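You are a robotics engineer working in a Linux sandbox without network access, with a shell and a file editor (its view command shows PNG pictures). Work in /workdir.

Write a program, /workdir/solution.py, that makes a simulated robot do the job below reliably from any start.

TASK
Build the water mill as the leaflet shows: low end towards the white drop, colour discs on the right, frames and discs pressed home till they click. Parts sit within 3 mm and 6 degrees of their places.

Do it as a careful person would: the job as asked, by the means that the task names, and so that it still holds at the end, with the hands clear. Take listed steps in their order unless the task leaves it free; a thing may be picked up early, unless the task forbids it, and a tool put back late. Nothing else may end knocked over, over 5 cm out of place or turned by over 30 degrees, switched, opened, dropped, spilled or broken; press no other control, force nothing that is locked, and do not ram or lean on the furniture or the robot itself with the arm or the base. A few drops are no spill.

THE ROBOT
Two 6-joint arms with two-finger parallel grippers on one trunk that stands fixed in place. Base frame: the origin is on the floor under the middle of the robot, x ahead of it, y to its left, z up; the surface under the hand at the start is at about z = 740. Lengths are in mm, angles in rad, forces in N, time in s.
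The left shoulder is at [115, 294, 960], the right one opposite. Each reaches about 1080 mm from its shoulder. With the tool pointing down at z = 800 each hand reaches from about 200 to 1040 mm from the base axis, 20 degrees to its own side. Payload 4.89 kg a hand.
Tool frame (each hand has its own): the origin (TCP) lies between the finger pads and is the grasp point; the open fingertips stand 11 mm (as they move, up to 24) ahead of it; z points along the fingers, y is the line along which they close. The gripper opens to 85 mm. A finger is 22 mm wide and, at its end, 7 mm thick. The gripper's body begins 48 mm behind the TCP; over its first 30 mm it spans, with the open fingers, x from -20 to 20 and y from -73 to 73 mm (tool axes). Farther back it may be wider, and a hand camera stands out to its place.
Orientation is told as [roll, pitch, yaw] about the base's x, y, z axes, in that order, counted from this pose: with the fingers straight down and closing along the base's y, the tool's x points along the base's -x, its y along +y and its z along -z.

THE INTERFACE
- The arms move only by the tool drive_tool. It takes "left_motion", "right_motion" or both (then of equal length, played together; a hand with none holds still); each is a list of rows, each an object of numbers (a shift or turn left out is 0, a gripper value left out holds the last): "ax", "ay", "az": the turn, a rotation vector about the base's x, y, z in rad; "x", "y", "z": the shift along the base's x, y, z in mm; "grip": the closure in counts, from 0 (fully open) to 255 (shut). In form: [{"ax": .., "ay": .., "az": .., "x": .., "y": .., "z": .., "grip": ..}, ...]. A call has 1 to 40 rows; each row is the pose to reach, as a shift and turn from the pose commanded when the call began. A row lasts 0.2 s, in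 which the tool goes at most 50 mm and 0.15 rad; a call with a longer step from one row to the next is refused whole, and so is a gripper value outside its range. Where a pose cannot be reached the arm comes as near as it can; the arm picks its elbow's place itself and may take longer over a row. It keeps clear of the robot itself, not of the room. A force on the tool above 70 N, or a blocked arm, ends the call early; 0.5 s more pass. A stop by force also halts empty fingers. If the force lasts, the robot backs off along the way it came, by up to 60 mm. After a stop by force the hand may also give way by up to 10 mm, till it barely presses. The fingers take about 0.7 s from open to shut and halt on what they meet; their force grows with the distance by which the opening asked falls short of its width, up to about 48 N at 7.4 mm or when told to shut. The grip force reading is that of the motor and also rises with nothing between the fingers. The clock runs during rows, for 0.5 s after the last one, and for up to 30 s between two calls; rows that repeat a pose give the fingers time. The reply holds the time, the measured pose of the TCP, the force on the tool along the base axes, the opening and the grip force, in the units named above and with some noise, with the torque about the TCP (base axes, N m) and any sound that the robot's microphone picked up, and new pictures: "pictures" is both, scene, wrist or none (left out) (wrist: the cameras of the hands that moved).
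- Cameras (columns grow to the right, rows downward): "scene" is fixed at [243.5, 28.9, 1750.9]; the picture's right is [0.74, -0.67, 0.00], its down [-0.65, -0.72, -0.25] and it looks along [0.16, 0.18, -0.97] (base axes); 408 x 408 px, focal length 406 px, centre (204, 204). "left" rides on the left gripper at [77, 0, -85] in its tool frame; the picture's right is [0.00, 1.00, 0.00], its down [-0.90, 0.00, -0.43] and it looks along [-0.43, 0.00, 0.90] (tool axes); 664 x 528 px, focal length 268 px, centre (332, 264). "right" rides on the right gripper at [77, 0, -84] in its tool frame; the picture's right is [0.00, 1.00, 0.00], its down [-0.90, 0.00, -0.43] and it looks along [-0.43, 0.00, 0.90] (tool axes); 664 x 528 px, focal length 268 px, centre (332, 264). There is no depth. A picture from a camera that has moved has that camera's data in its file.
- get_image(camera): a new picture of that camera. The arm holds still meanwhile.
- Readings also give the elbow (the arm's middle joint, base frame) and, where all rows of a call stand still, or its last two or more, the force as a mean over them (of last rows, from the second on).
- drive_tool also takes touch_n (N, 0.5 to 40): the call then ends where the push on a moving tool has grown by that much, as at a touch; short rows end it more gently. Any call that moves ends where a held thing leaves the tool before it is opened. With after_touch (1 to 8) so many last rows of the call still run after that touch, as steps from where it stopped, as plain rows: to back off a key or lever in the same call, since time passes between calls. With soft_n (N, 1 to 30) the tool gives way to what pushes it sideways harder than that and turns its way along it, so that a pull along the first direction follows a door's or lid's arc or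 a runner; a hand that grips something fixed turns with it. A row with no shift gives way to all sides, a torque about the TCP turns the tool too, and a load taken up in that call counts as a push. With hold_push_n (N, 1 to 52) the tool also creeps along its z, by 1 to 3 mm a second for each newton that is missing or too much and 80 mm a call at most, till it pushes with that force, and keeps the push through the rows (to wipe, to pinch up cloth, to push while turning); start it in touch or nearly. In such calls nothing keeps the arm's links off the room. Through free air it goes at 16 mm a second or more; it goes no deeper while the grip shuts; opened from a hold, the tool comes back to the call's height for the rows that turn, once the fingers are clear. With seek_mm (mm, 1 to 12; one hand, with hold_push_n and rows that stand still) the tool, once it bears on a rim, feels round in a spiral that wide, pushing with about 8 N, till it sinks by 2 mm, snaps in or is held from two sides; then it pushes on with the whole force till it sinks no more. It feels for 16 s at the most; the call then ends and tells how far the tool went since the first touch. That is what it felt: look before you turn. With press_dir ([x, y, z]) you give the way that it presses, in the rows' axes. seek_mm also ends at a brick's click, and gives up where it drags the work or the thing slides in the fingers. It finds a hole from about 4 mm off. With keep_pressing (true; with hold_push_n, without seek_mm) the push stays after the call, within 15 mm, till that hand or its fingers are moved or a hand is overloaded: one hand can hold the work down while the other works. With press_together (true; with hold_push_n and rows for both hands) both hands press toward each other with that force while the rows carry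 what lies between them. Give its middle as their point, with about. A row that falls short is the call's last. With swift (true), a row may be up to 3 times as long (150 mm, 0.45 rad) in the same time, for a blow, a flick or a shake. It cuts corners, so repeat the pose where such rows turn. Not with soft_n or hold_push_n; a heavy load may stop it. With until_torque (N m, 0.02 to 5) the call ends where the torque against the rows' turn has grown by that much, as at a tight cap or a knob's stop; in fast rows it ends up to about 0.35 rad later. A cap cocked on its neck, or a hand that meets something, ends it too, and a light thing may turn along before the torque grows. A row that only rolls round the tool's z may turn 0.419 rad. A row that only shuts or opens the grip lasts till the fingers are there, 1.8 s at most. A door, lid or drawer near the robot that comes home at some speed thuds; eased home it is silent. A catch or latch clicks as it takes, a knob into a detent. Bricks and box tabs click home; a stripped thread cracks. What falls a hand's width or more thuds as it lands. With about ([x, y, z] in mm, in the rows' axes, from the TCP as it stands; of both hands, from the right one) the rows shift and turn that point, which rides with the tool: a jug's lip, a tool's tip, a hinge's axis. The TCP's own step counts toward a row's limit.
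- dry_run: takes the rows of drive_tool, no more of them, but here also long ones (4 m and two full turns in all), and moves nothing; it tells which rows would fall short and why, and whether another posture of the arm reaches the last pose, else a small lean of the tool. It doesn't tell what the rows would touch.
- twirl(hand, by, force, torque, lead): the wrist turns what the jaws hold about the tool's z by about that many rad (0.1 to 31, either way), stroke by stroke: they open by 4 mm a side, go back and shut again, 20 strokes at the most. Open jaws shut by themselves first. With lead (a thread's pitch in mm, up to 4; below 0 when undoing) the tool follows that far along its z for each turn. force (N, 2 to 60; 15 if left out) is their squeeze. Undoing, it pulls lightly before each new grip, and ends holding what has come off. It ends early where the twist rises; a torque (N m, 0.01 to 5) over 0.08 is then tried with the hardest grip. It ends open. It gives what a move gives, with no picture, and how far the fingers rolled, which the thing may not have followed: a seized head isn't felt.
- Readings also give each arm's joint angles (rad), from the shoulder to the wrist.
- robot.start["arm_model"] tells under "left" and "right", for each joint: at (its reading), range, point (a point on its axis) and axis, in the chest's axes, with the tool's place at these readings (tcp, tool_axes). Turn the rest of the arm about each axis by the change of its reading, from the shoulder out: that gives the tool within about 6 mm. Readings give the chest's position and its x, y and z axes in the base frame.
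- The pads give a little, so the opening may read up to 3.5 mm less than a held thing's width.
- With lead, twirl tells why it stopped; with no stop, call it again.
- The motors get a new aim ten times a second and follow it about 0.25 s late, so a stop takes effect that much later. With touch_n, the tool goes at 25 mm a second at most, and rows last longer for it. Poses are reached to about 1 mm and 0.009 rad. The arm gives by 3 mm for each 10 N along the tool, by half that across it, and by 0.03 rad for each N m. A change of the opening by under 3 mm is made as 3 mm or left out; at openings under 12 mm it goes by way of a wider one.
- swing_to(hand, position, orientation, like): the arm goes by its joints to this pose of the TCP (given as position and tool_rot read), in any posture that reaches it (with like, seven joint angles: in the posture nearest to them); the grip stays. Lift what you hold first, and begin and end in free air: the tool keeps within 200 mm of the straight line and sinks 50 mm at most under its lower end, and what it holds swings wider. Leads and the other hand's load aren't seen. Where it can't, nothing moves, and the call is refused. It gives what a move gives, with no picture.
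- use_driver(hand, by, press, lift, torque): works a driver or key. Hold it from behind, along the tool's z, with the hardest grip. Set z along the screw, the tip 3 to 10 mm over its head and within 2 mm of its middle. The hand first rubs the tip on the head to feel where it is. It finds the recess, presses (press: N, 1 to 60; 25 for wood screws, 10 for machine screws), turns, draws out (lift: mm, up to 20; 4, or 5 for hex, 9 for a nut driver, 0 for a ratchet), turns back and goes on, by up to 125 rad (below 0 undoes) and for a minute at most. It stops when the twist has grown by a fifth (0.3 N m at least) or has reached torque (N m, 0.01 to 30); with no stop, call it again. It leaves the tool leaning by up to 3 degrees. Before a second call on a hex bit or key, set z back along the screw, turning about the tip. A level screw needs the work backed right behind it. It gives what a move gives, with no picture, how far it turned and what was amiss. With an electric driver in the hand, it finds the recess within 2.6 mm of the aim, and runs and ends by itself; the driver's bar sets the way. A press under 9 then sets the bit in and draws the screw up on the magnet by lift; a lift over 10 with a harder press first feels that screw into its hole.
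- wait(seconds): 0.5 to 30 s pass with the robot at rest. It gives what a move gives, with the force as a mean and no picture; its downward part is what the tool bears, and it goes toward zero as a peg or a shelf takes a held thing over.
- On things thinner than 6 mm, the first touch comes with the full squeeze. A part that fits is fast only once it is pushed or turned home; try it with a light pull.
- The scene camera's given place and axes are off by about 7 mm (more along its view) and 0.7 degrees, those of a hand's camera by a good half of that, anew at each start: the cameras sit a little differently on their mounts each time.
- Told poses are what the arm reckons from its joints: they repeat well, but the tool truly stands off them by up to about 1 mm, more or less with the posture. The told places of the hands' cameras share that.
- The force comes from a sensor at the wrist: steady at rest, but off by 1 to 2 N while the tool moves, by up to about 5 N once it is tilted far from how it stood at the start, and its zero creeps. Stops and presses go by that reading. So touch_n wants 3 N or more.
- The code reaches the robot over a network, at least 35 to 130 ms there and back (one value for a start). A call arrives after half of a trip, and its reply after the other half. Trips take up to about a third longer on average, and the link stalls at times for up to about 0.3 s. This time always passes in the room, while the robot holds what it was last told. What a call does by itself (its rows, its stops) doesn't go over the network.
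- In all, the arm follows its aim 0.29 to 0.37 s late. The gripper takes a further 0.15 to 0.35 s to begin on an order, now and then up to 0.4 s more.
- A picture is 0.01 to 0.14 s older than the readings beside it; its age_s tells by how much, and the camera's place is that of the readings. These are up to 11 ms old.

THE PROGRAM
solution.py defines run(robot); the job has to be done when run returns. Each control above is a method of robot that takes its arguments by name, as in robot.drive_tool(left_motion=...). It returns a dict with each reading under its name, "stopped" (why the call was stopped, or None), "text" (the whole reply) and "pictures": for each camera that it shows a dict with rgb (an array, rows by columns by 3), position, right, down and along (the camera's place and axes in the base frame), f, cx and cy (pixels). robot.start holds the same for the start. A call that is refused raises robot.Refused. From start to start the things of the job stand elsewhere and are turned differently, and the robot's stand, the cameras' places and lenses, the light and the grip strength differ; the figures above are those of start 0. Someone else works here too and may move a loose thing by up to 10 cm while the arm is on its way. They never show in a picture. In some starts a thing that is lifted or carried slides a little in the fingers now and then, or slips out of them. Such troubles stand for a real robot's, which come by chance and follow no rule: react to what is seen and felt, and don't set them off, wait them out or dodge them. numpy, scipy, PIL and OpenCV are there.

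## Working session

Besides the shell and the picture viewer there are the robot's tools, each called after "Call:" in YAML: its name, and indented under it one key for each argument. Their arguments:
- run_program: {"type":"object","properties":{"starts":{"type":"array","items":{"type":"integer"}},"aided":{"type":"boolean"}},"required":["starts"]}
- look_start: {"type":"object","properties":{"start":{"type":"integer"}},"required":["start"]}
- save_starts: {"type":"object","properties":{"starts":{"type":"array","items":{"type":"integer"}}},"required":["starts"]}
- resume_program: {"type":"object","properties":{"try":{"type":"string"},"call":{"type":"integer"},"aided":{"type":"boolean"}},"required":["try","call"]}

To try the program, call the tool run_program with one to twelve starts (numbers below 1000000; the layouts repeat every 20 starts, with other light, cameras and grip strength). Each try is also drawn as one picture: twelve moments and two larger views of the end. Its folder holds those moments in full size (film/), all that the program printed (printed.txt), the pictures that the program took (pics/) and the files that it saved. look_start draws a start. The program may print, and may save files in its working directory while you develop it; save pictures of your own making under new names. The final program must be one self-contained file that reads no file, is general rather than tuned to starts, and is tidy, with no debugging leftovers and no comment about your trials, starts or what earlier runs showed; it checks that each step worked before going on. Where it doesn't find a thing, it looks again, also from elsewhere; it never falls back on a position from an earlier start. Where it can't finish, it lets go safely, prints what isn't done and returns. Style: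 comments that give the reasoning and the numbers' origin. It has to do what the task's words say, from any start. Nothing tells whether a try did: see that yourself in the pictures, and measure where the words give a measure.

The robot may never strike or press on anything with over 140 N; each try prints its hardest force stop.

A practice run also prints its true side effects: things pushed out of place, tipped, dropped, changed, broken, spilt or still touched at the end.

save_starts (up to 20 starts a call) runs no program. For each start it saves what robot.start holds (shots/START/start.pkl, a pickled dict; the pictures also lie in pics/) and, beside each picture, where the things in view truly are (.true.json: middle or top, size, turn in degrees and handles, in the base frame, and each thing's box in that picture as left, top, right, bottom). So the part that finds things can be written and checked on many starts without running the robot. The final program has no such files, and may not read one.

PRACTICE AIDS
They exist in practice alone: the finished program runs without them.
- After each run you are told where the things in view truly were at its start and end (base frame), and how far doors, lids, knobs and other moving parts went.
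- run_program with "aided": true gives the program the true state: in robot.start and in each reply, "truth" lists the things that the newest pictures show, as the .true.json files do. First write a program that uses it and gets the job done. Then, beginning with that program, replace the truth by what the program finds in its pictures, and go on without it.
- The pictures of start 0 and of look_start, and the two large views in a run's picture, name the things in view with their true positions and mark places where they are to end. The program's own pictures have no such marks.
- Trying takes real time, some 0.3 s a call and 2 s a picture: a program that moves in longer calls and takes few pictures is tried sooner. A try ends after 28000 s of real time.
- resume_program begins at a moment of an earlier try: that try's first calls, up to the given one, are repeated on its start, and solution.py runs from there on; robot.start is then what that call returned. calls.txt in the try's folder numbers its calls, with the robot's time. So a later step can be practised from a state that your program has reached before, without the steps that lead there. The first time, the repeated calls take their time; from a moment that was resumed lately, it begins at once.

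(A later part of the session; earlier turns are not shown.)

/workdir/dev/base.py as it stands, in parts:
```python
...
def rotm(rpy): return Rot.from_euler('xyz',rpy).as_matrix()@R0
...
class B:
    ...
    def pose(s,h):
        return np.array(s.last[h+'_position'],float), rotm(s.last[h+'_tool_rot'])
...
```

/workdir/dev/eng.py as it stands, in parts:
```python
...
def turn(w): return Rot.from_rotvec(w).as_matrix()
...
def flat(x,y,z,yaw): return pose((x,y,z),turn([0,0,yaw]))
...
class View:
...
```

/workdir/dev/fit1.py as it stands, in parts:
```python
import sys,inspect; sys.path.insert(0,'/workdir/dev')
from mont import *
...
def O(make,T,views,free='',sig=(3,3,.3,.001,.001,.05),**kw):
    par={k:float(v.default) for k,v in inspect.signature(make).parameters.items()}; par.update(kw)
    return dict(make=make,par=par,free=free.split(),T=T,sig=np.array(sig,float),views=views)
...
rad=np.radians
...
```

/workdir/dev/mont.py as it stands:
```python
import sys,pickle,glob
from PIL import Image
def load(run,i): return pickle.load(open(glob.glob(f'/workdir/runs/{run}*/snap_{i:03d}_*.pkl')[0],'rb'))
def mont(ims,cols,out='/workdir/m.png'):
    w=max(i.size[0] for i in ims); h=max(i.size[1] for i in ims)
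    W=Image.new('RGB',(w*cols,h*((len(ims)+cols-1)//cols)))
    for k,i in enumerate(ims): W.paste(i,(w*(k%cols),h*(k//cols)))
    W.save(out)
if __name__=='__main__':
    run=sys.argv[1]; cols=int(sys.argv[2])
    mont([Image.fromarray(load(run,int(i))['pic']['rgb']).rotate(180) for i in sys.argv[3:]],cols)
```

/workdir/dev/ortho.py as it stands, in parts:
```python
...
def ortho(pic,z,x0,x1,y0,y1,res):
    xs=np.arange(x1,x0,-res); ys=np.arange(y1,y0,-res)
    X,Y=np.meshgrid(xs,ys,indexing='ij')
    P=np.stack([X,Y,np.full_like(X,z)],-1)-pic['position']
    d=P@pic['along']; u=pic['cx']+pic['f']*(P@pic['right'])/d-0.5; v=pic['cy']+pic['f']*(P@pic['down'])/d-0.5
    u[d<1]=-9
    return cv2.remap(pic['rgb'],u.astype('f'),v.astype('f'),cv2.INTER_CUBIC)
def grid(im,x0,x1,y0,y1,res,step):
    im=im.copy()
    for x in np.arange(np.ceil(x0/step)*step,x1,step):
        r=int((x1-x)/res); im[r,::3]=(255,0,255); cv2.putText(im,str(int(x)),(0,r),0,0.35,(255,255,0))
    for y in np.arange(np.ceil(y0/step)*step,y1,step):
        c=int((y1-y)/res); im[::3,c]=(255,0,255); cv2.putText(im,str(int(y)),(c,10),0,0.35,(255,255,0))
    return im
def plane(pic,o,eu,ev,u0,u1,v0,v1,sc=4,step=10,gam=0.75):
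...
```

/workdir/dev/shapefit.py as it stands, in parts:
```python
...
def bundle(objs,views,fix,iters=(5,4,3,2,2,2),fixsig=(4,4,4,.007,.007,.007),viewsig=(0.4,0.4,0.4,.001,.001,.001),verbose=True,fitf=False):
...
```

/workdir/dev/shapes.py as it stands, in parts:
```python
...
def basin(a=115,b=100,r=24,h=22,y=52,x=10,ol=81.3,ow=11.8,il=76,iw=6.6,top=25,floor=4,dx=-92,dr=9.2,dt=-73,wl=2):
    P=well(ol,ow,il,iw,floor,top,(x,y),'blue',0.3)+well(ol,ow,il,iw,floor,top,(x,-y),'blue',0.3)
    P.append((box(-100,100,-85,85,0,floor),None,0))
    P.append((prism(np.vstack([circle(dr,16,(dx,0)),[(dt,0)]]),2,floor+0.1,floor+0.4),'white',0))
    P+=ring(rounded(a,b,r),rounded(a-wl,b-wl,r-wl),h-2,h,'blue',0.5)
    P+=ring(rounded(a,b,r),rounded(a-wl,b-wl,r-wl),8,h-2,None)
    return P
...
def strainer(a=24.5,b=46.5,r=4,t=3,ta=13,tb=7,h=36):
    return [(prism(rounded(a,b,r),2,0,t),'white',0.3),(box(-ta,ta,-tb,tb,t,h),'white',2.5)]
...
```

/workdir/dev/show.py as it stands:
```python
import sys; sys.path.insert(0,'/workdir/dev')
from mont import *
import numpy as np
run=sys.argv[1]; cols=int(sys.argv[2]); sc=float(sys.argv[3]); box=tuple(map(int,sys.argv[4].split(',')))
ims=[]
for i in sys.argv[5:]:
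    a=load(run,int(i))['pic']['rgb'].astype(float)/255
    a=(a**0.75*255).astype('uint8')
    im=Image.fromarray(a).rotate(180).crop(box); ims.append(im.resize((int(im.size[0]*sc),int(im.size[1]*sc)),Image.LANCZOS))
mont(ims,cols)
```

```bash
cd /workdir; cut -c1-150 runs/005_start0/printed.txt | sed -n 4,44p;  python3 dev/show.py 005 4 1.0 82,28,582,528 1 2 3 4 5 6 7 8
```

```text
0 [519.8, 199.9, 950.1] [-0.003, 0.004, 0.002] [0.178, 0.115, 0.0, 1.96, 2.073, 1.567, 0.18]
y [519.8, 199.9, 950.2] [-0.003, 0.004, 0.002] [0.178, 0.115, 0.0, 1.96, 2.073, 1.567, 0.18]
y [519.8, 199.9, 950.2] [-0.003, 0.004, 0.002] [0.178, 0.115, 0.0, 1.96, 2.073, 1.567, 0.18]
y [520.6, 200.4, 950.4] [-0.003, 0.004, 0.002] [0.176, 0.117, 0.0, 1.958, 2.073, 1.567, 0.178]
y [520.5, 200.4, 950.4] [-0.003, 0.004, 0.002] [0.176, 0.117, 0.0, 1.958, 2.073, 1.567, 0.178]
y [520.5, 200.4, 950.4] [-0.003, 0.004, 0.002] [0.176, 0.117, 0.0, 1.958, 2.073, 1.567, 0.178]
y [520.5, 200.4, 950.4] [-0.003, 0.004, 0.002] [0.176, 0.117, 0.0, 1.958, 2.073, 1.567, 0.178]
y [519.7, 201.2, 950.3] [-0.003, 0.004, 0.002] [0.176, 0.113, 0.0, 1.962, 2.073, 1.566, 0.176]
y [519.7, 201.1, 950.3] [-0.003, 0.004, 0.002] [0.176, 0.115, 0.0, 1.962, 2.073, 1.567, 0.176]
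ax [519.7, 201.1, 950.3] [-0.003, 0.004, 0.002] [0.176, 0.115, 0.0, 1.962, 2.073, 1.567, 0.176]
ax [519.7, 201.1, 950.3] [-0.003, 0.004, 0.002] [0.176, 0.115, 0.0, 1.962, 2.073, 1.567, 0.176]
ax [519.6, 201.1, 950.3] [0.002, -0.004, 0.002] [0.18, 0.113, 0.0, 1.963, 2.08, 1.574, 0.182]
ax [519.6, 201.1, 950.3] [0.002, -0.004, 0.002] [0.18, 0.113, 0.0, 1.963, 2.08, 1.574, 0.182]
ax [519.6, 201.1, 950.3] [0.002, -0.004, 0.002] [0.18, 0.113, 0.0, 1.963, 2.08, 1.574, 0.182]
ax [519.7, 201.1, 950.3] [0.002, -0.004, 0.002] [0.18, 0.113, 0.0, 1.963, 2.08, 1.574, 0.182]
ax [519.8, 201.0, 950.4] [0.009, 0.004, 0.002] [0.182, 0.117, 0.0, 1.957, 2.07, 1.578, 0.183]
ax [519.7, 201.0, 950.4] [0.009, 0.004, 0.002] [0.182, 0.117, 0.0, 1.957, 2.07, 1.578, 0.183]
-ax [519.7, 201.0, 950.3] [0.009, 0.004, 0.002] [0.182, 0.117, 0.0, 1.957, 2.07, 1.578, 0.183]
-ax [519.7, 201.0, 950.3] [0.009, 0.004, 0.002] [0.182, 0.117, 0.0, 1.957, 2.07, 1.578, 0.183]
-ax [519.7, 201.0, 950.3] [0.009, 0.004, 0.002] [0.182, 0.117, 0.0, 1.957, 2.07, 1.578, 0.183]
-ax [519.7, 201.0, 950.4] [0.009, 0.004, 0.002] [0.182, 0.117, 0.0, 1.957, 2.07, 1.578, 0.183]
-ax [519.6, 201.1, 950.3] [0.002, -0.004, 0.002] [0.18, 0.113, 0.0, 1.963, 2.08, 1.574, 0.182]
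w [519.6, 201.1, 950.4] [0.002, -0.004, 0.002] [0.18, 0.113, 0.0, 1.963, 2.08, 1.574, 0.182]
w [519.6, 201.1, 950.4] [0.002, -0.004, 0.002] [0.18, 0.113, 0.0, 1.963, 2.08, 1.574, 0.182]
w [519.6, 201.1, 950.4] [0.002, -0.004, 0.002] [0.18, 0.113, 0.0, 1.963, 2.08, 1.574, 0.182]
left go [520 200 950] err [ 0.8  0.4 -0.8] [-0.005 -0.002 -0.002] None F [0.3, 1.4, 0.2] open 30.4 t 38.9
left go [520 200 950] err [-0.1  0.   0.6] [-0.002  0.001 -0.006] None F [-1.2, 1.1, -0.9] open 30.4 t 41.7
right go [ 450 -100 1000] err [0.  0.2 0.2] [-0.001  0.     0.   ] None F [0.2, -0.4, 0.7] open 85.2 t 43.5
right go [ 520.   228.1 1006.2] err [ 0.3  0.  -0.4] [ 0.005 -0.002  0.003] None F [0.4, -4.7, 0.3] open 85.2 t 47.5
right go [ 450 -100 1000] err [-0.6 -0.1  0.4] [-0.004 -0.    -0.003] None F [1.0, -0.6, -0.1] open 85.2 t 50.5
right go [ 400 -200 1100] err [ 0.  -0.2  0.5] [ 0.002  0.002 -0.001] None F [1.1, 0.0, -0.7] open 85.2 t 54.0
ymax 497.9115024473755
left go [ 520  300 1000] err [ 0.5  0.  -0.5] [ 0.    -0.002  0.   ] None F [-0.3, 1.1, 0.5] open 30.4 t 57.6
left go [532.6 453.7 958. ] err [-0.6  0.2  1. ] [0.    0.    0.002] None F [0.7, 1.3, 0.6] open 30.4 t 59.7
left go [532.6 453.7 918. ] err [-0.1 -0.5  0.8] [ 0.002 -0.001  0.   ] stopped in row 22 (left hand): the force on the tool changed by as much as was
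grip 255 26.4 47.7 None
left go [532.5 453.2 959.1] err [-0.1  0.4 -0.3] [-0.     0.002  0.001] None F [1.1, 2.1, -0.8] open 26.4 t 69.6
[0.7, 2.2, -0.7]
left go [ 532.4  453.6 1028.8] err [ 0.1 -0.1  0. ] [0. 0. 0.] None F [0.5, 1.5, -0.7] open 26.4 t 73.3
left go [ 520  220 1030] err [-0.1 -0.4  0.1] [-0.002 -0.002 -0.   ] None F [0.8, 1.6, -0.2] open 26.4 t 76.7
right go [ 450 -100 1000] err [-0.3  0.3  0.2] [-0.002  0.     0.   ] None F [0.5, -1.0, -0.1] open 85.2 t 78.6
```

View /workdir/m.png

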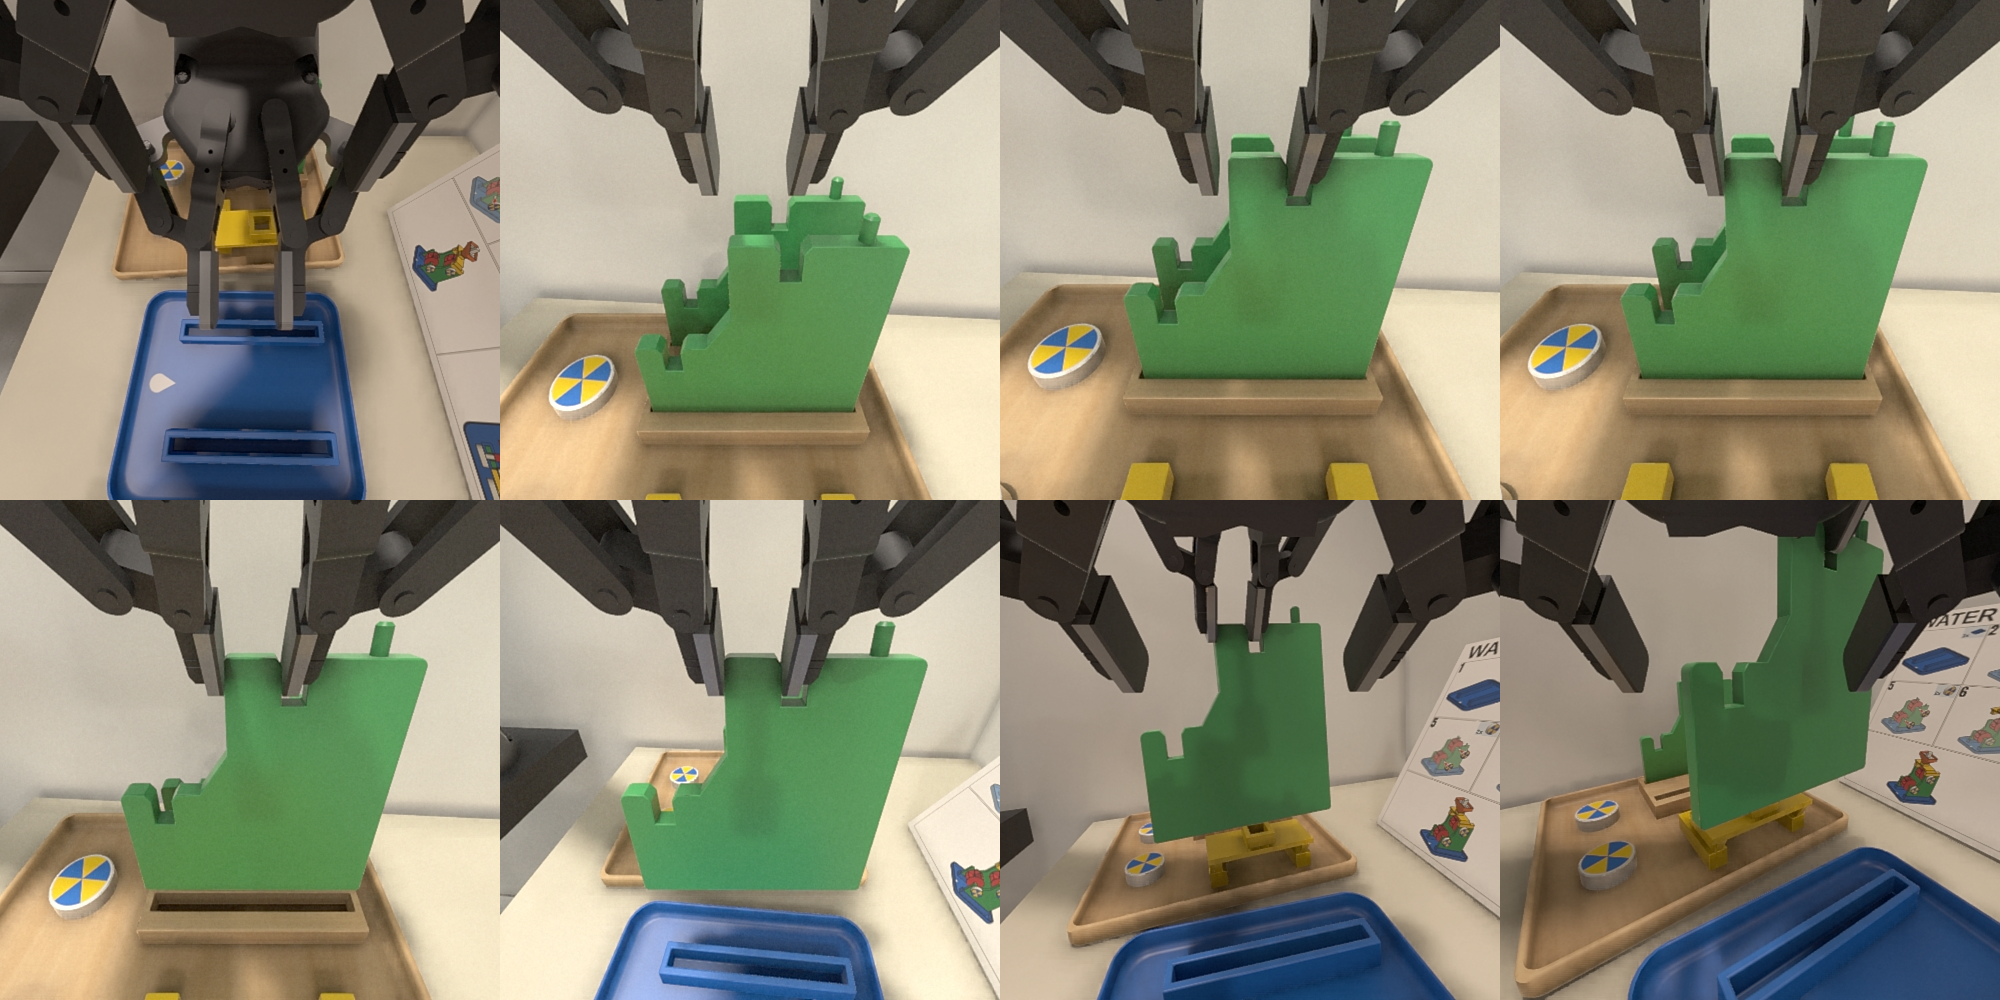

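```bash
cd /workdir; cat > dev/fit4.py <<'EOF'
from fit1 import *
from ortho import *
fix=pickle.load(open('dev/fix0.pkl','rb'))
views=[View(load('004',i)['pic'],'right') for i in (19,20)]
st=load('004',19)['state']
from base import rotm
tool=pose(st['left_position'],rotm(st['left_tool_rot']))
Tg=pose([537.9,338.1,811.6],turn([0,0,rad(94)])@np.diag([-1.,1,-1]))
T=tool@inv(Tg)@flat(537.2,366.1,745,rad(93.6))
objs=[O(bridge,T,[0,1],sig=(3,3,3,.05,.05,.05),cx=-25,rh=18,dz=35.5,dt=41.5,h=55.3,ci=10.7)]
bundle(objs,views,fix,iters=(8,6,4,3,2,2),fixsig=(.1,.1,.1,1e-4,1e-4,1e-4))
def P(v): return dict(rgb=v.rgb,position=v.T[:3,3],right=v.T[:3,0],down=v.T[:3,1],along=v.T[:3,2],f=v.f,cx=332,cy=264)
T=objs[0]['T']
ims=[plane(P(views[0]),T[:3,3],T[:3,1],T[:3,0],-70,70,-50,55,4.5)]
d=pickle.load(open('shots/11/start.pkl','rb'))
a=(310.,1010.,-590.,110.,1.5)
ims.append(grid(ortho(d['pictures']['right'],910,*a),*a,100))
d=pickle.load(open('shots/19/start.pkl','rb'))
ims.append(cv2.resize(d['pictures']['scene']['rgb'],(470,470)))
mont([Image.fromarray(i) for i in ims],3)
EOF
python3 dev/fit4.py
```

```text
res [(0, 552, 0.25), (1, 592, 0.27)]
left fix [ 2.09 -2.86 10.14] [ 0.09 -0.38 -0.24] sd [0.1 0.1 0.1]
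right fix [-1.31  2.29  4.72] [-0.04  0.03  0.22] sd [0.1 0.1 0.1]
bridge [558.83 118.73 951.86] [  9.16  69.05 100.22] 
```

View /workdir/m.png

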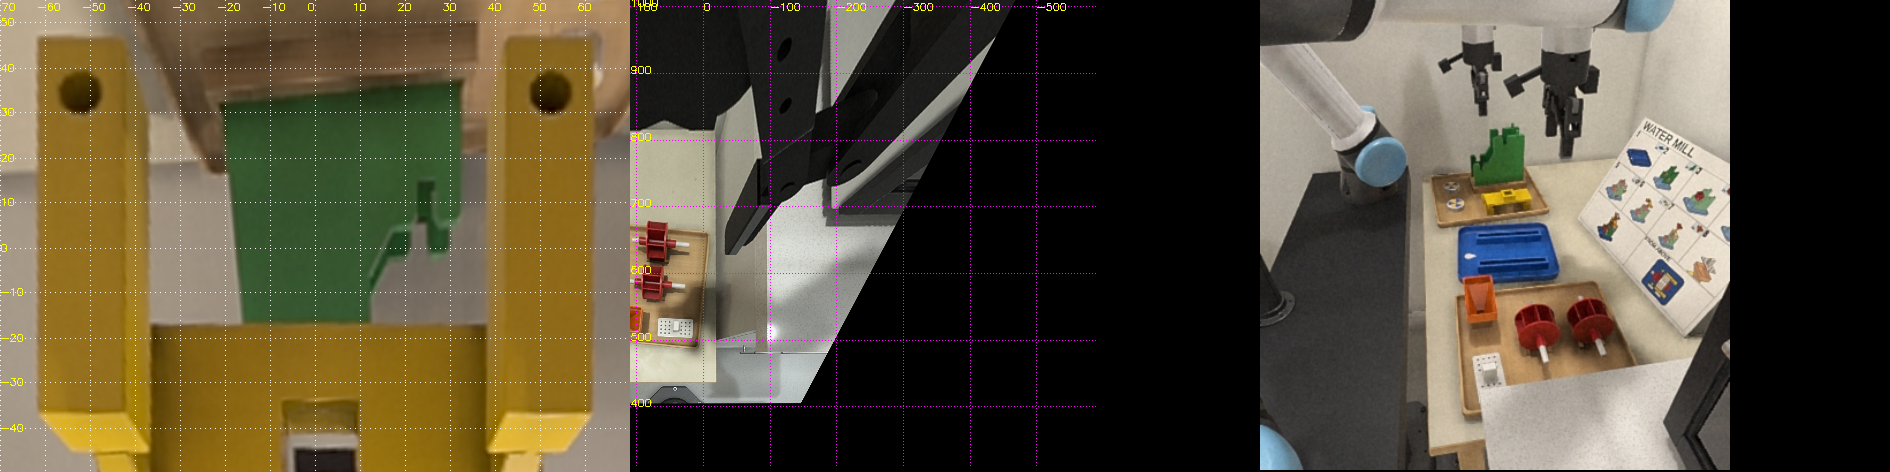

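```bash
cd /workdir
cat > dev/col.py <<'EOF'
import sys; sys.path.insert(0,'/workdir/dev')
from mont import *
import numpy as np, cv2
def hsv(rgb):
    img=cv2.GaussianBlur(rgb.astype(np.float32),(0,0),0.6)
    hi,lo=img.max(2),img.min(2)
    grey=(hi>70)&(hi<245)&(lo>0.68*hi)
    wb=np.median(img[grey]/img[grey].mean(1,keepdims=True),axis=0)/[1.07,1.01,0.92]
    h,s,v=cv2.split(cv2.cvtColor((img/wb).astype(np.float32),cv2.COLOR_RGB2HSV))
    return h,s,v,wb
if __name__=='__main__':
    H=np.zeros((100,360))
    for st in range(20):
        d=pickle.load(open(f'shots/{st}/start.pkl','rb'))
        for c in ('left','right','scene'):
            h,s,v,wb=hsv(d['pictures'][c]['rgb'])
            if st<4: print(wb.round(2),end='')
            m=v>45
            H+=np.histogram2d(s[m],(h[m]+30)%360,bins=(100,360),range=((0,1),(0,360)))[0]
    im=cv2.applyColorMap((255*np.clip(np.log10(H+1)/4,0,1)).astype('uint8'),cv2.COLORMAP_TURBO)[:,:280,::-1]
    im=cv2.resize(im,None,fx=5,fy=5,interpolation=0)
    for x in range(0,280,10): im[::6,x*5]=255; cv2.putText(im,str(x-30),(x*5,10),0,0.35,(255,255,255))
    for y in range(0,100,10): im[y*5,::6]=255; cv2.putText(im,str(y),(0,y*5),0,0.35,(255,255,255))
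    Image.fromarray(im).save('m.png')
EOF
python3 dev/col.py
```

```text
[1.01 1.01 0.97][1.07 0.99 0.92][1.04 1.   0.95][1.02 1.01 0.96][1.05 1.   0.94][0.99 1.01 1.  ][1.02 1.01 0.97][1.01 1.   0.99][1.06 0.99 0.94][0.98 0.99 1.04][1.02 0.99 0.99][1.03 0.99 0.98]
```

View /workdir/m.png

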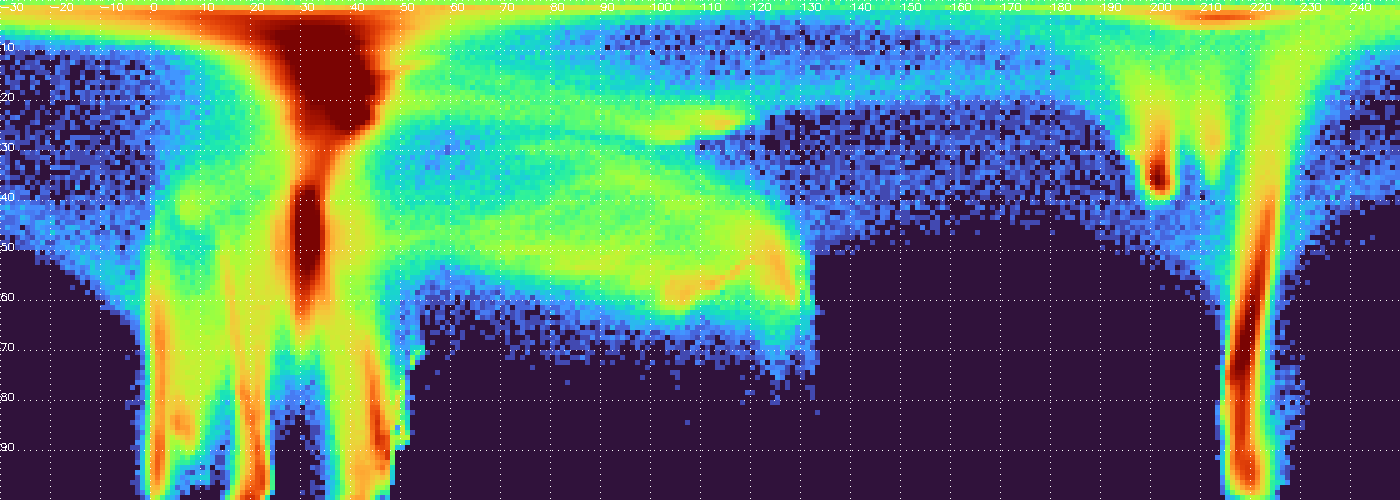

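```bash
cd /workdir; ls; ls dev runs; cat dev/base.py
```

```text
all.txt
dev
m.png
pics
runs
shots
solution.py
start0
dev:
base.py
col.py
e1.py
e2.py
e3.py
e4.py
eng.py
fit1.py
fit2.py
fit3.py
fit4.py
fix0.pkl
mont.py
ortho.py
shapefit.py
shapes.py
show.py

runs:
002_start0
003_start0
004_start0
005_start0
import numpy as np, cv2, pickle
from scipy.spatial.transform import Rotation as Rot
R0=np.array([[-1.,0,0],[0,1,0],[0,0,-1]])
def rotm(rpy): return Rot.from_euler('xyz',rpy).as_matrix()@R0
def rv(v): return Rot.from_rotvec(v).as_matrix()
class B:
    def __init__(s,robot):
        s.r=robot; s.last=robot.start; s.n=0
    def pose(s,h):
        return np.array(s.last[h+'_position'],float), rotm(s.last[h+'_tool_rot'])
    def go(s,h,p,R=None,grip=None,step=40,astep=0.13,hold=1,**kw):
        p0,Rc=s.pose(h)
        if R is None: R=Rc
        d=np.array(p,float)-p0; w=Rot.from_matrix(R@Rc.T).as_rotvec()
        n=int(max(1,np.ceil(np.linalg.norm(d)/step),np.ceil(np.linalg.norm(w)/astep)))
        rows=[]
        for i in list(range(1,n+1))+[n]*hold:
            a=i/n
            row=dict(x=d[0]*a,y=d[1]*a,z=d[2]*a,ax=w[0]*a,ay=w[1]*a,az=w[2]*a)
            row={k:float(v) for k,v in row.items()}
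            if grip is not None: row['grip']=grip
            rows.append(row)
        s.last=s.r.drive_tool(**{h+'_motion':rows},**kw)
        q,Rq=s.pose(h)
        print(h,'go',np.round(p,1),'err',np.round(q-p,1),np.round(Rot.from_matrix(Rq@R.T).as_rotvec(),3),s.last['stopped'],'F',s.last[h+'_ft_force'],'open',s.last[h+'_opening'],'t',s.last['t'])
        return s.last
    def snap(s,h,name=None):
        r=s.r.get_image(camera=h)
        pic=r['pictures'][h]
        s.n+=1
        pickle.dump(dict(pic=pic,truth=r.get('truth'),state={k:v for k,v in s.last.items() if k not in('pictures','truth')}),open(f'snap_{s.n:03d}_{name or h}.pkl','wb'))
        return pic
    def campose(s,target,dirn,dist,right):
        # tool pose so the camera looks along dirn at target from dist
        a=np.array(dirn,float); a/=np.linalg.norm(a)
        r=np.array(right,float); r-=a*(r@a); r/=np.linalg.norm(r)
        d=np.cross(a,r)
        C=np.array([[0,1,0],[-0.9018,0,-0.4321],[-0.4321,0,0.9018]]).T
        R=np.array([r,d,a]).T@C.T
        return np.array(target)-a*dist-R@np.array([77,0,-84.5]),R

# ---- kinematics
SIDE={'left':-1,'right':1}
def ik(h,p,R,flip=1):
    sg=SIDE[h]; Bp=np.array([60.,-420.*sg,960.]); z=R[:,2]
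    W=np.asarray(p,float)-241.8*z; d=W-Bp; r=np.hypot(d[0],d[1])
    if r<140: return None
    a=np.arctan2(d[1],d[0])-sg*np.arcsin(134/r)
    e=np.array([np.cos(a),np.sin(a),0]); n=np.array([-e[1],e[0],0]); up=np.array([0,0,1.])
    u=np.cross(z,n); u=flip*u/np.linalg.norm(u)
    P5=W-100*u; P4=P5-sg*127*n
    x=(P4-Bp)@e; y=P4[2]-960; L=np.hypot(x,y)
    c=(L*L-425**2-392**2)/(2*425*392)
    if abs(c)>1: return None
    q3=np.arccos(c); q2=np.arctan2(x,y)-np.arctan2(392*np.sin(q3),425+392*c)
    q4=np.pi/2+q2+q3-np.arctan2(u@e,u[2]); q4=(q4+1.3)%(2*np.pi)-1.3
    q5=flip*np.arccos(np.clip(sg*z@n,-1,1))
    q6=-sg*np.arctan2(u@R[:,1],-u@R[:,0])*-1
    El=Bp+425*(np.sin(q2)*e+np.cos(q2)*up)
    caps=[(Bp+sg*138*n,El+sg*138*n,55),(El+sg*27*n,El+sg*147*n,58),(El+sg*7*n,P4,40),(P4-sg*20*n,P4+sg*120*n,42),(P5-10*u,W+10*u,42),(W-20*z,W+150*z,42)]
    return np.array([sg*a,q2,q3,q4,q5,q6]),caps
def ymax(h,p,R):
    r=ik(h,p,R)
    if r is None: return None
    return max(max(a[1],b[1])+rad for a,b,rad in r[1])
def view(b,h,target,az,el,dist,name,camlow=True,wall=590):
    az,el=np.radians([az,el])
    a=np.array([np.cos(az)*np.cos(el),np.sin(az)*np.cos(el),-np.sin(el)])
    right=np.array([-np.sin(az),np.cos(az),0])*(1 if camlow else -1)
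    d=np.cross(a,right); t=np.radians(12)
    a2=a*np.cos(t)+d*np.sin(t)
    p,R=b.campose(np.array(target)-a*dist,a2,0,right)
    ym=ymax(h,p,R)
    if ym is None or ym>wall: print('skip',name,ym); return
    b.go(h,p,R,hold=3); b.snap(h,name)
def grip(b,h,c):
    b.last=b.r.drive_tool(**{h+'_motion':[{'grip':c}]*3})
    print('grip',c,b.last[h+'_opening'],b.last[h+'_grip_force'],b.last['stopped'])
def Rz(d): return rv([0,0,np.radians(d)])
def Rx(d): return rv([np.radians(d),0,0])
def Ry(d): return rv([0,np.radians(d),0])
```

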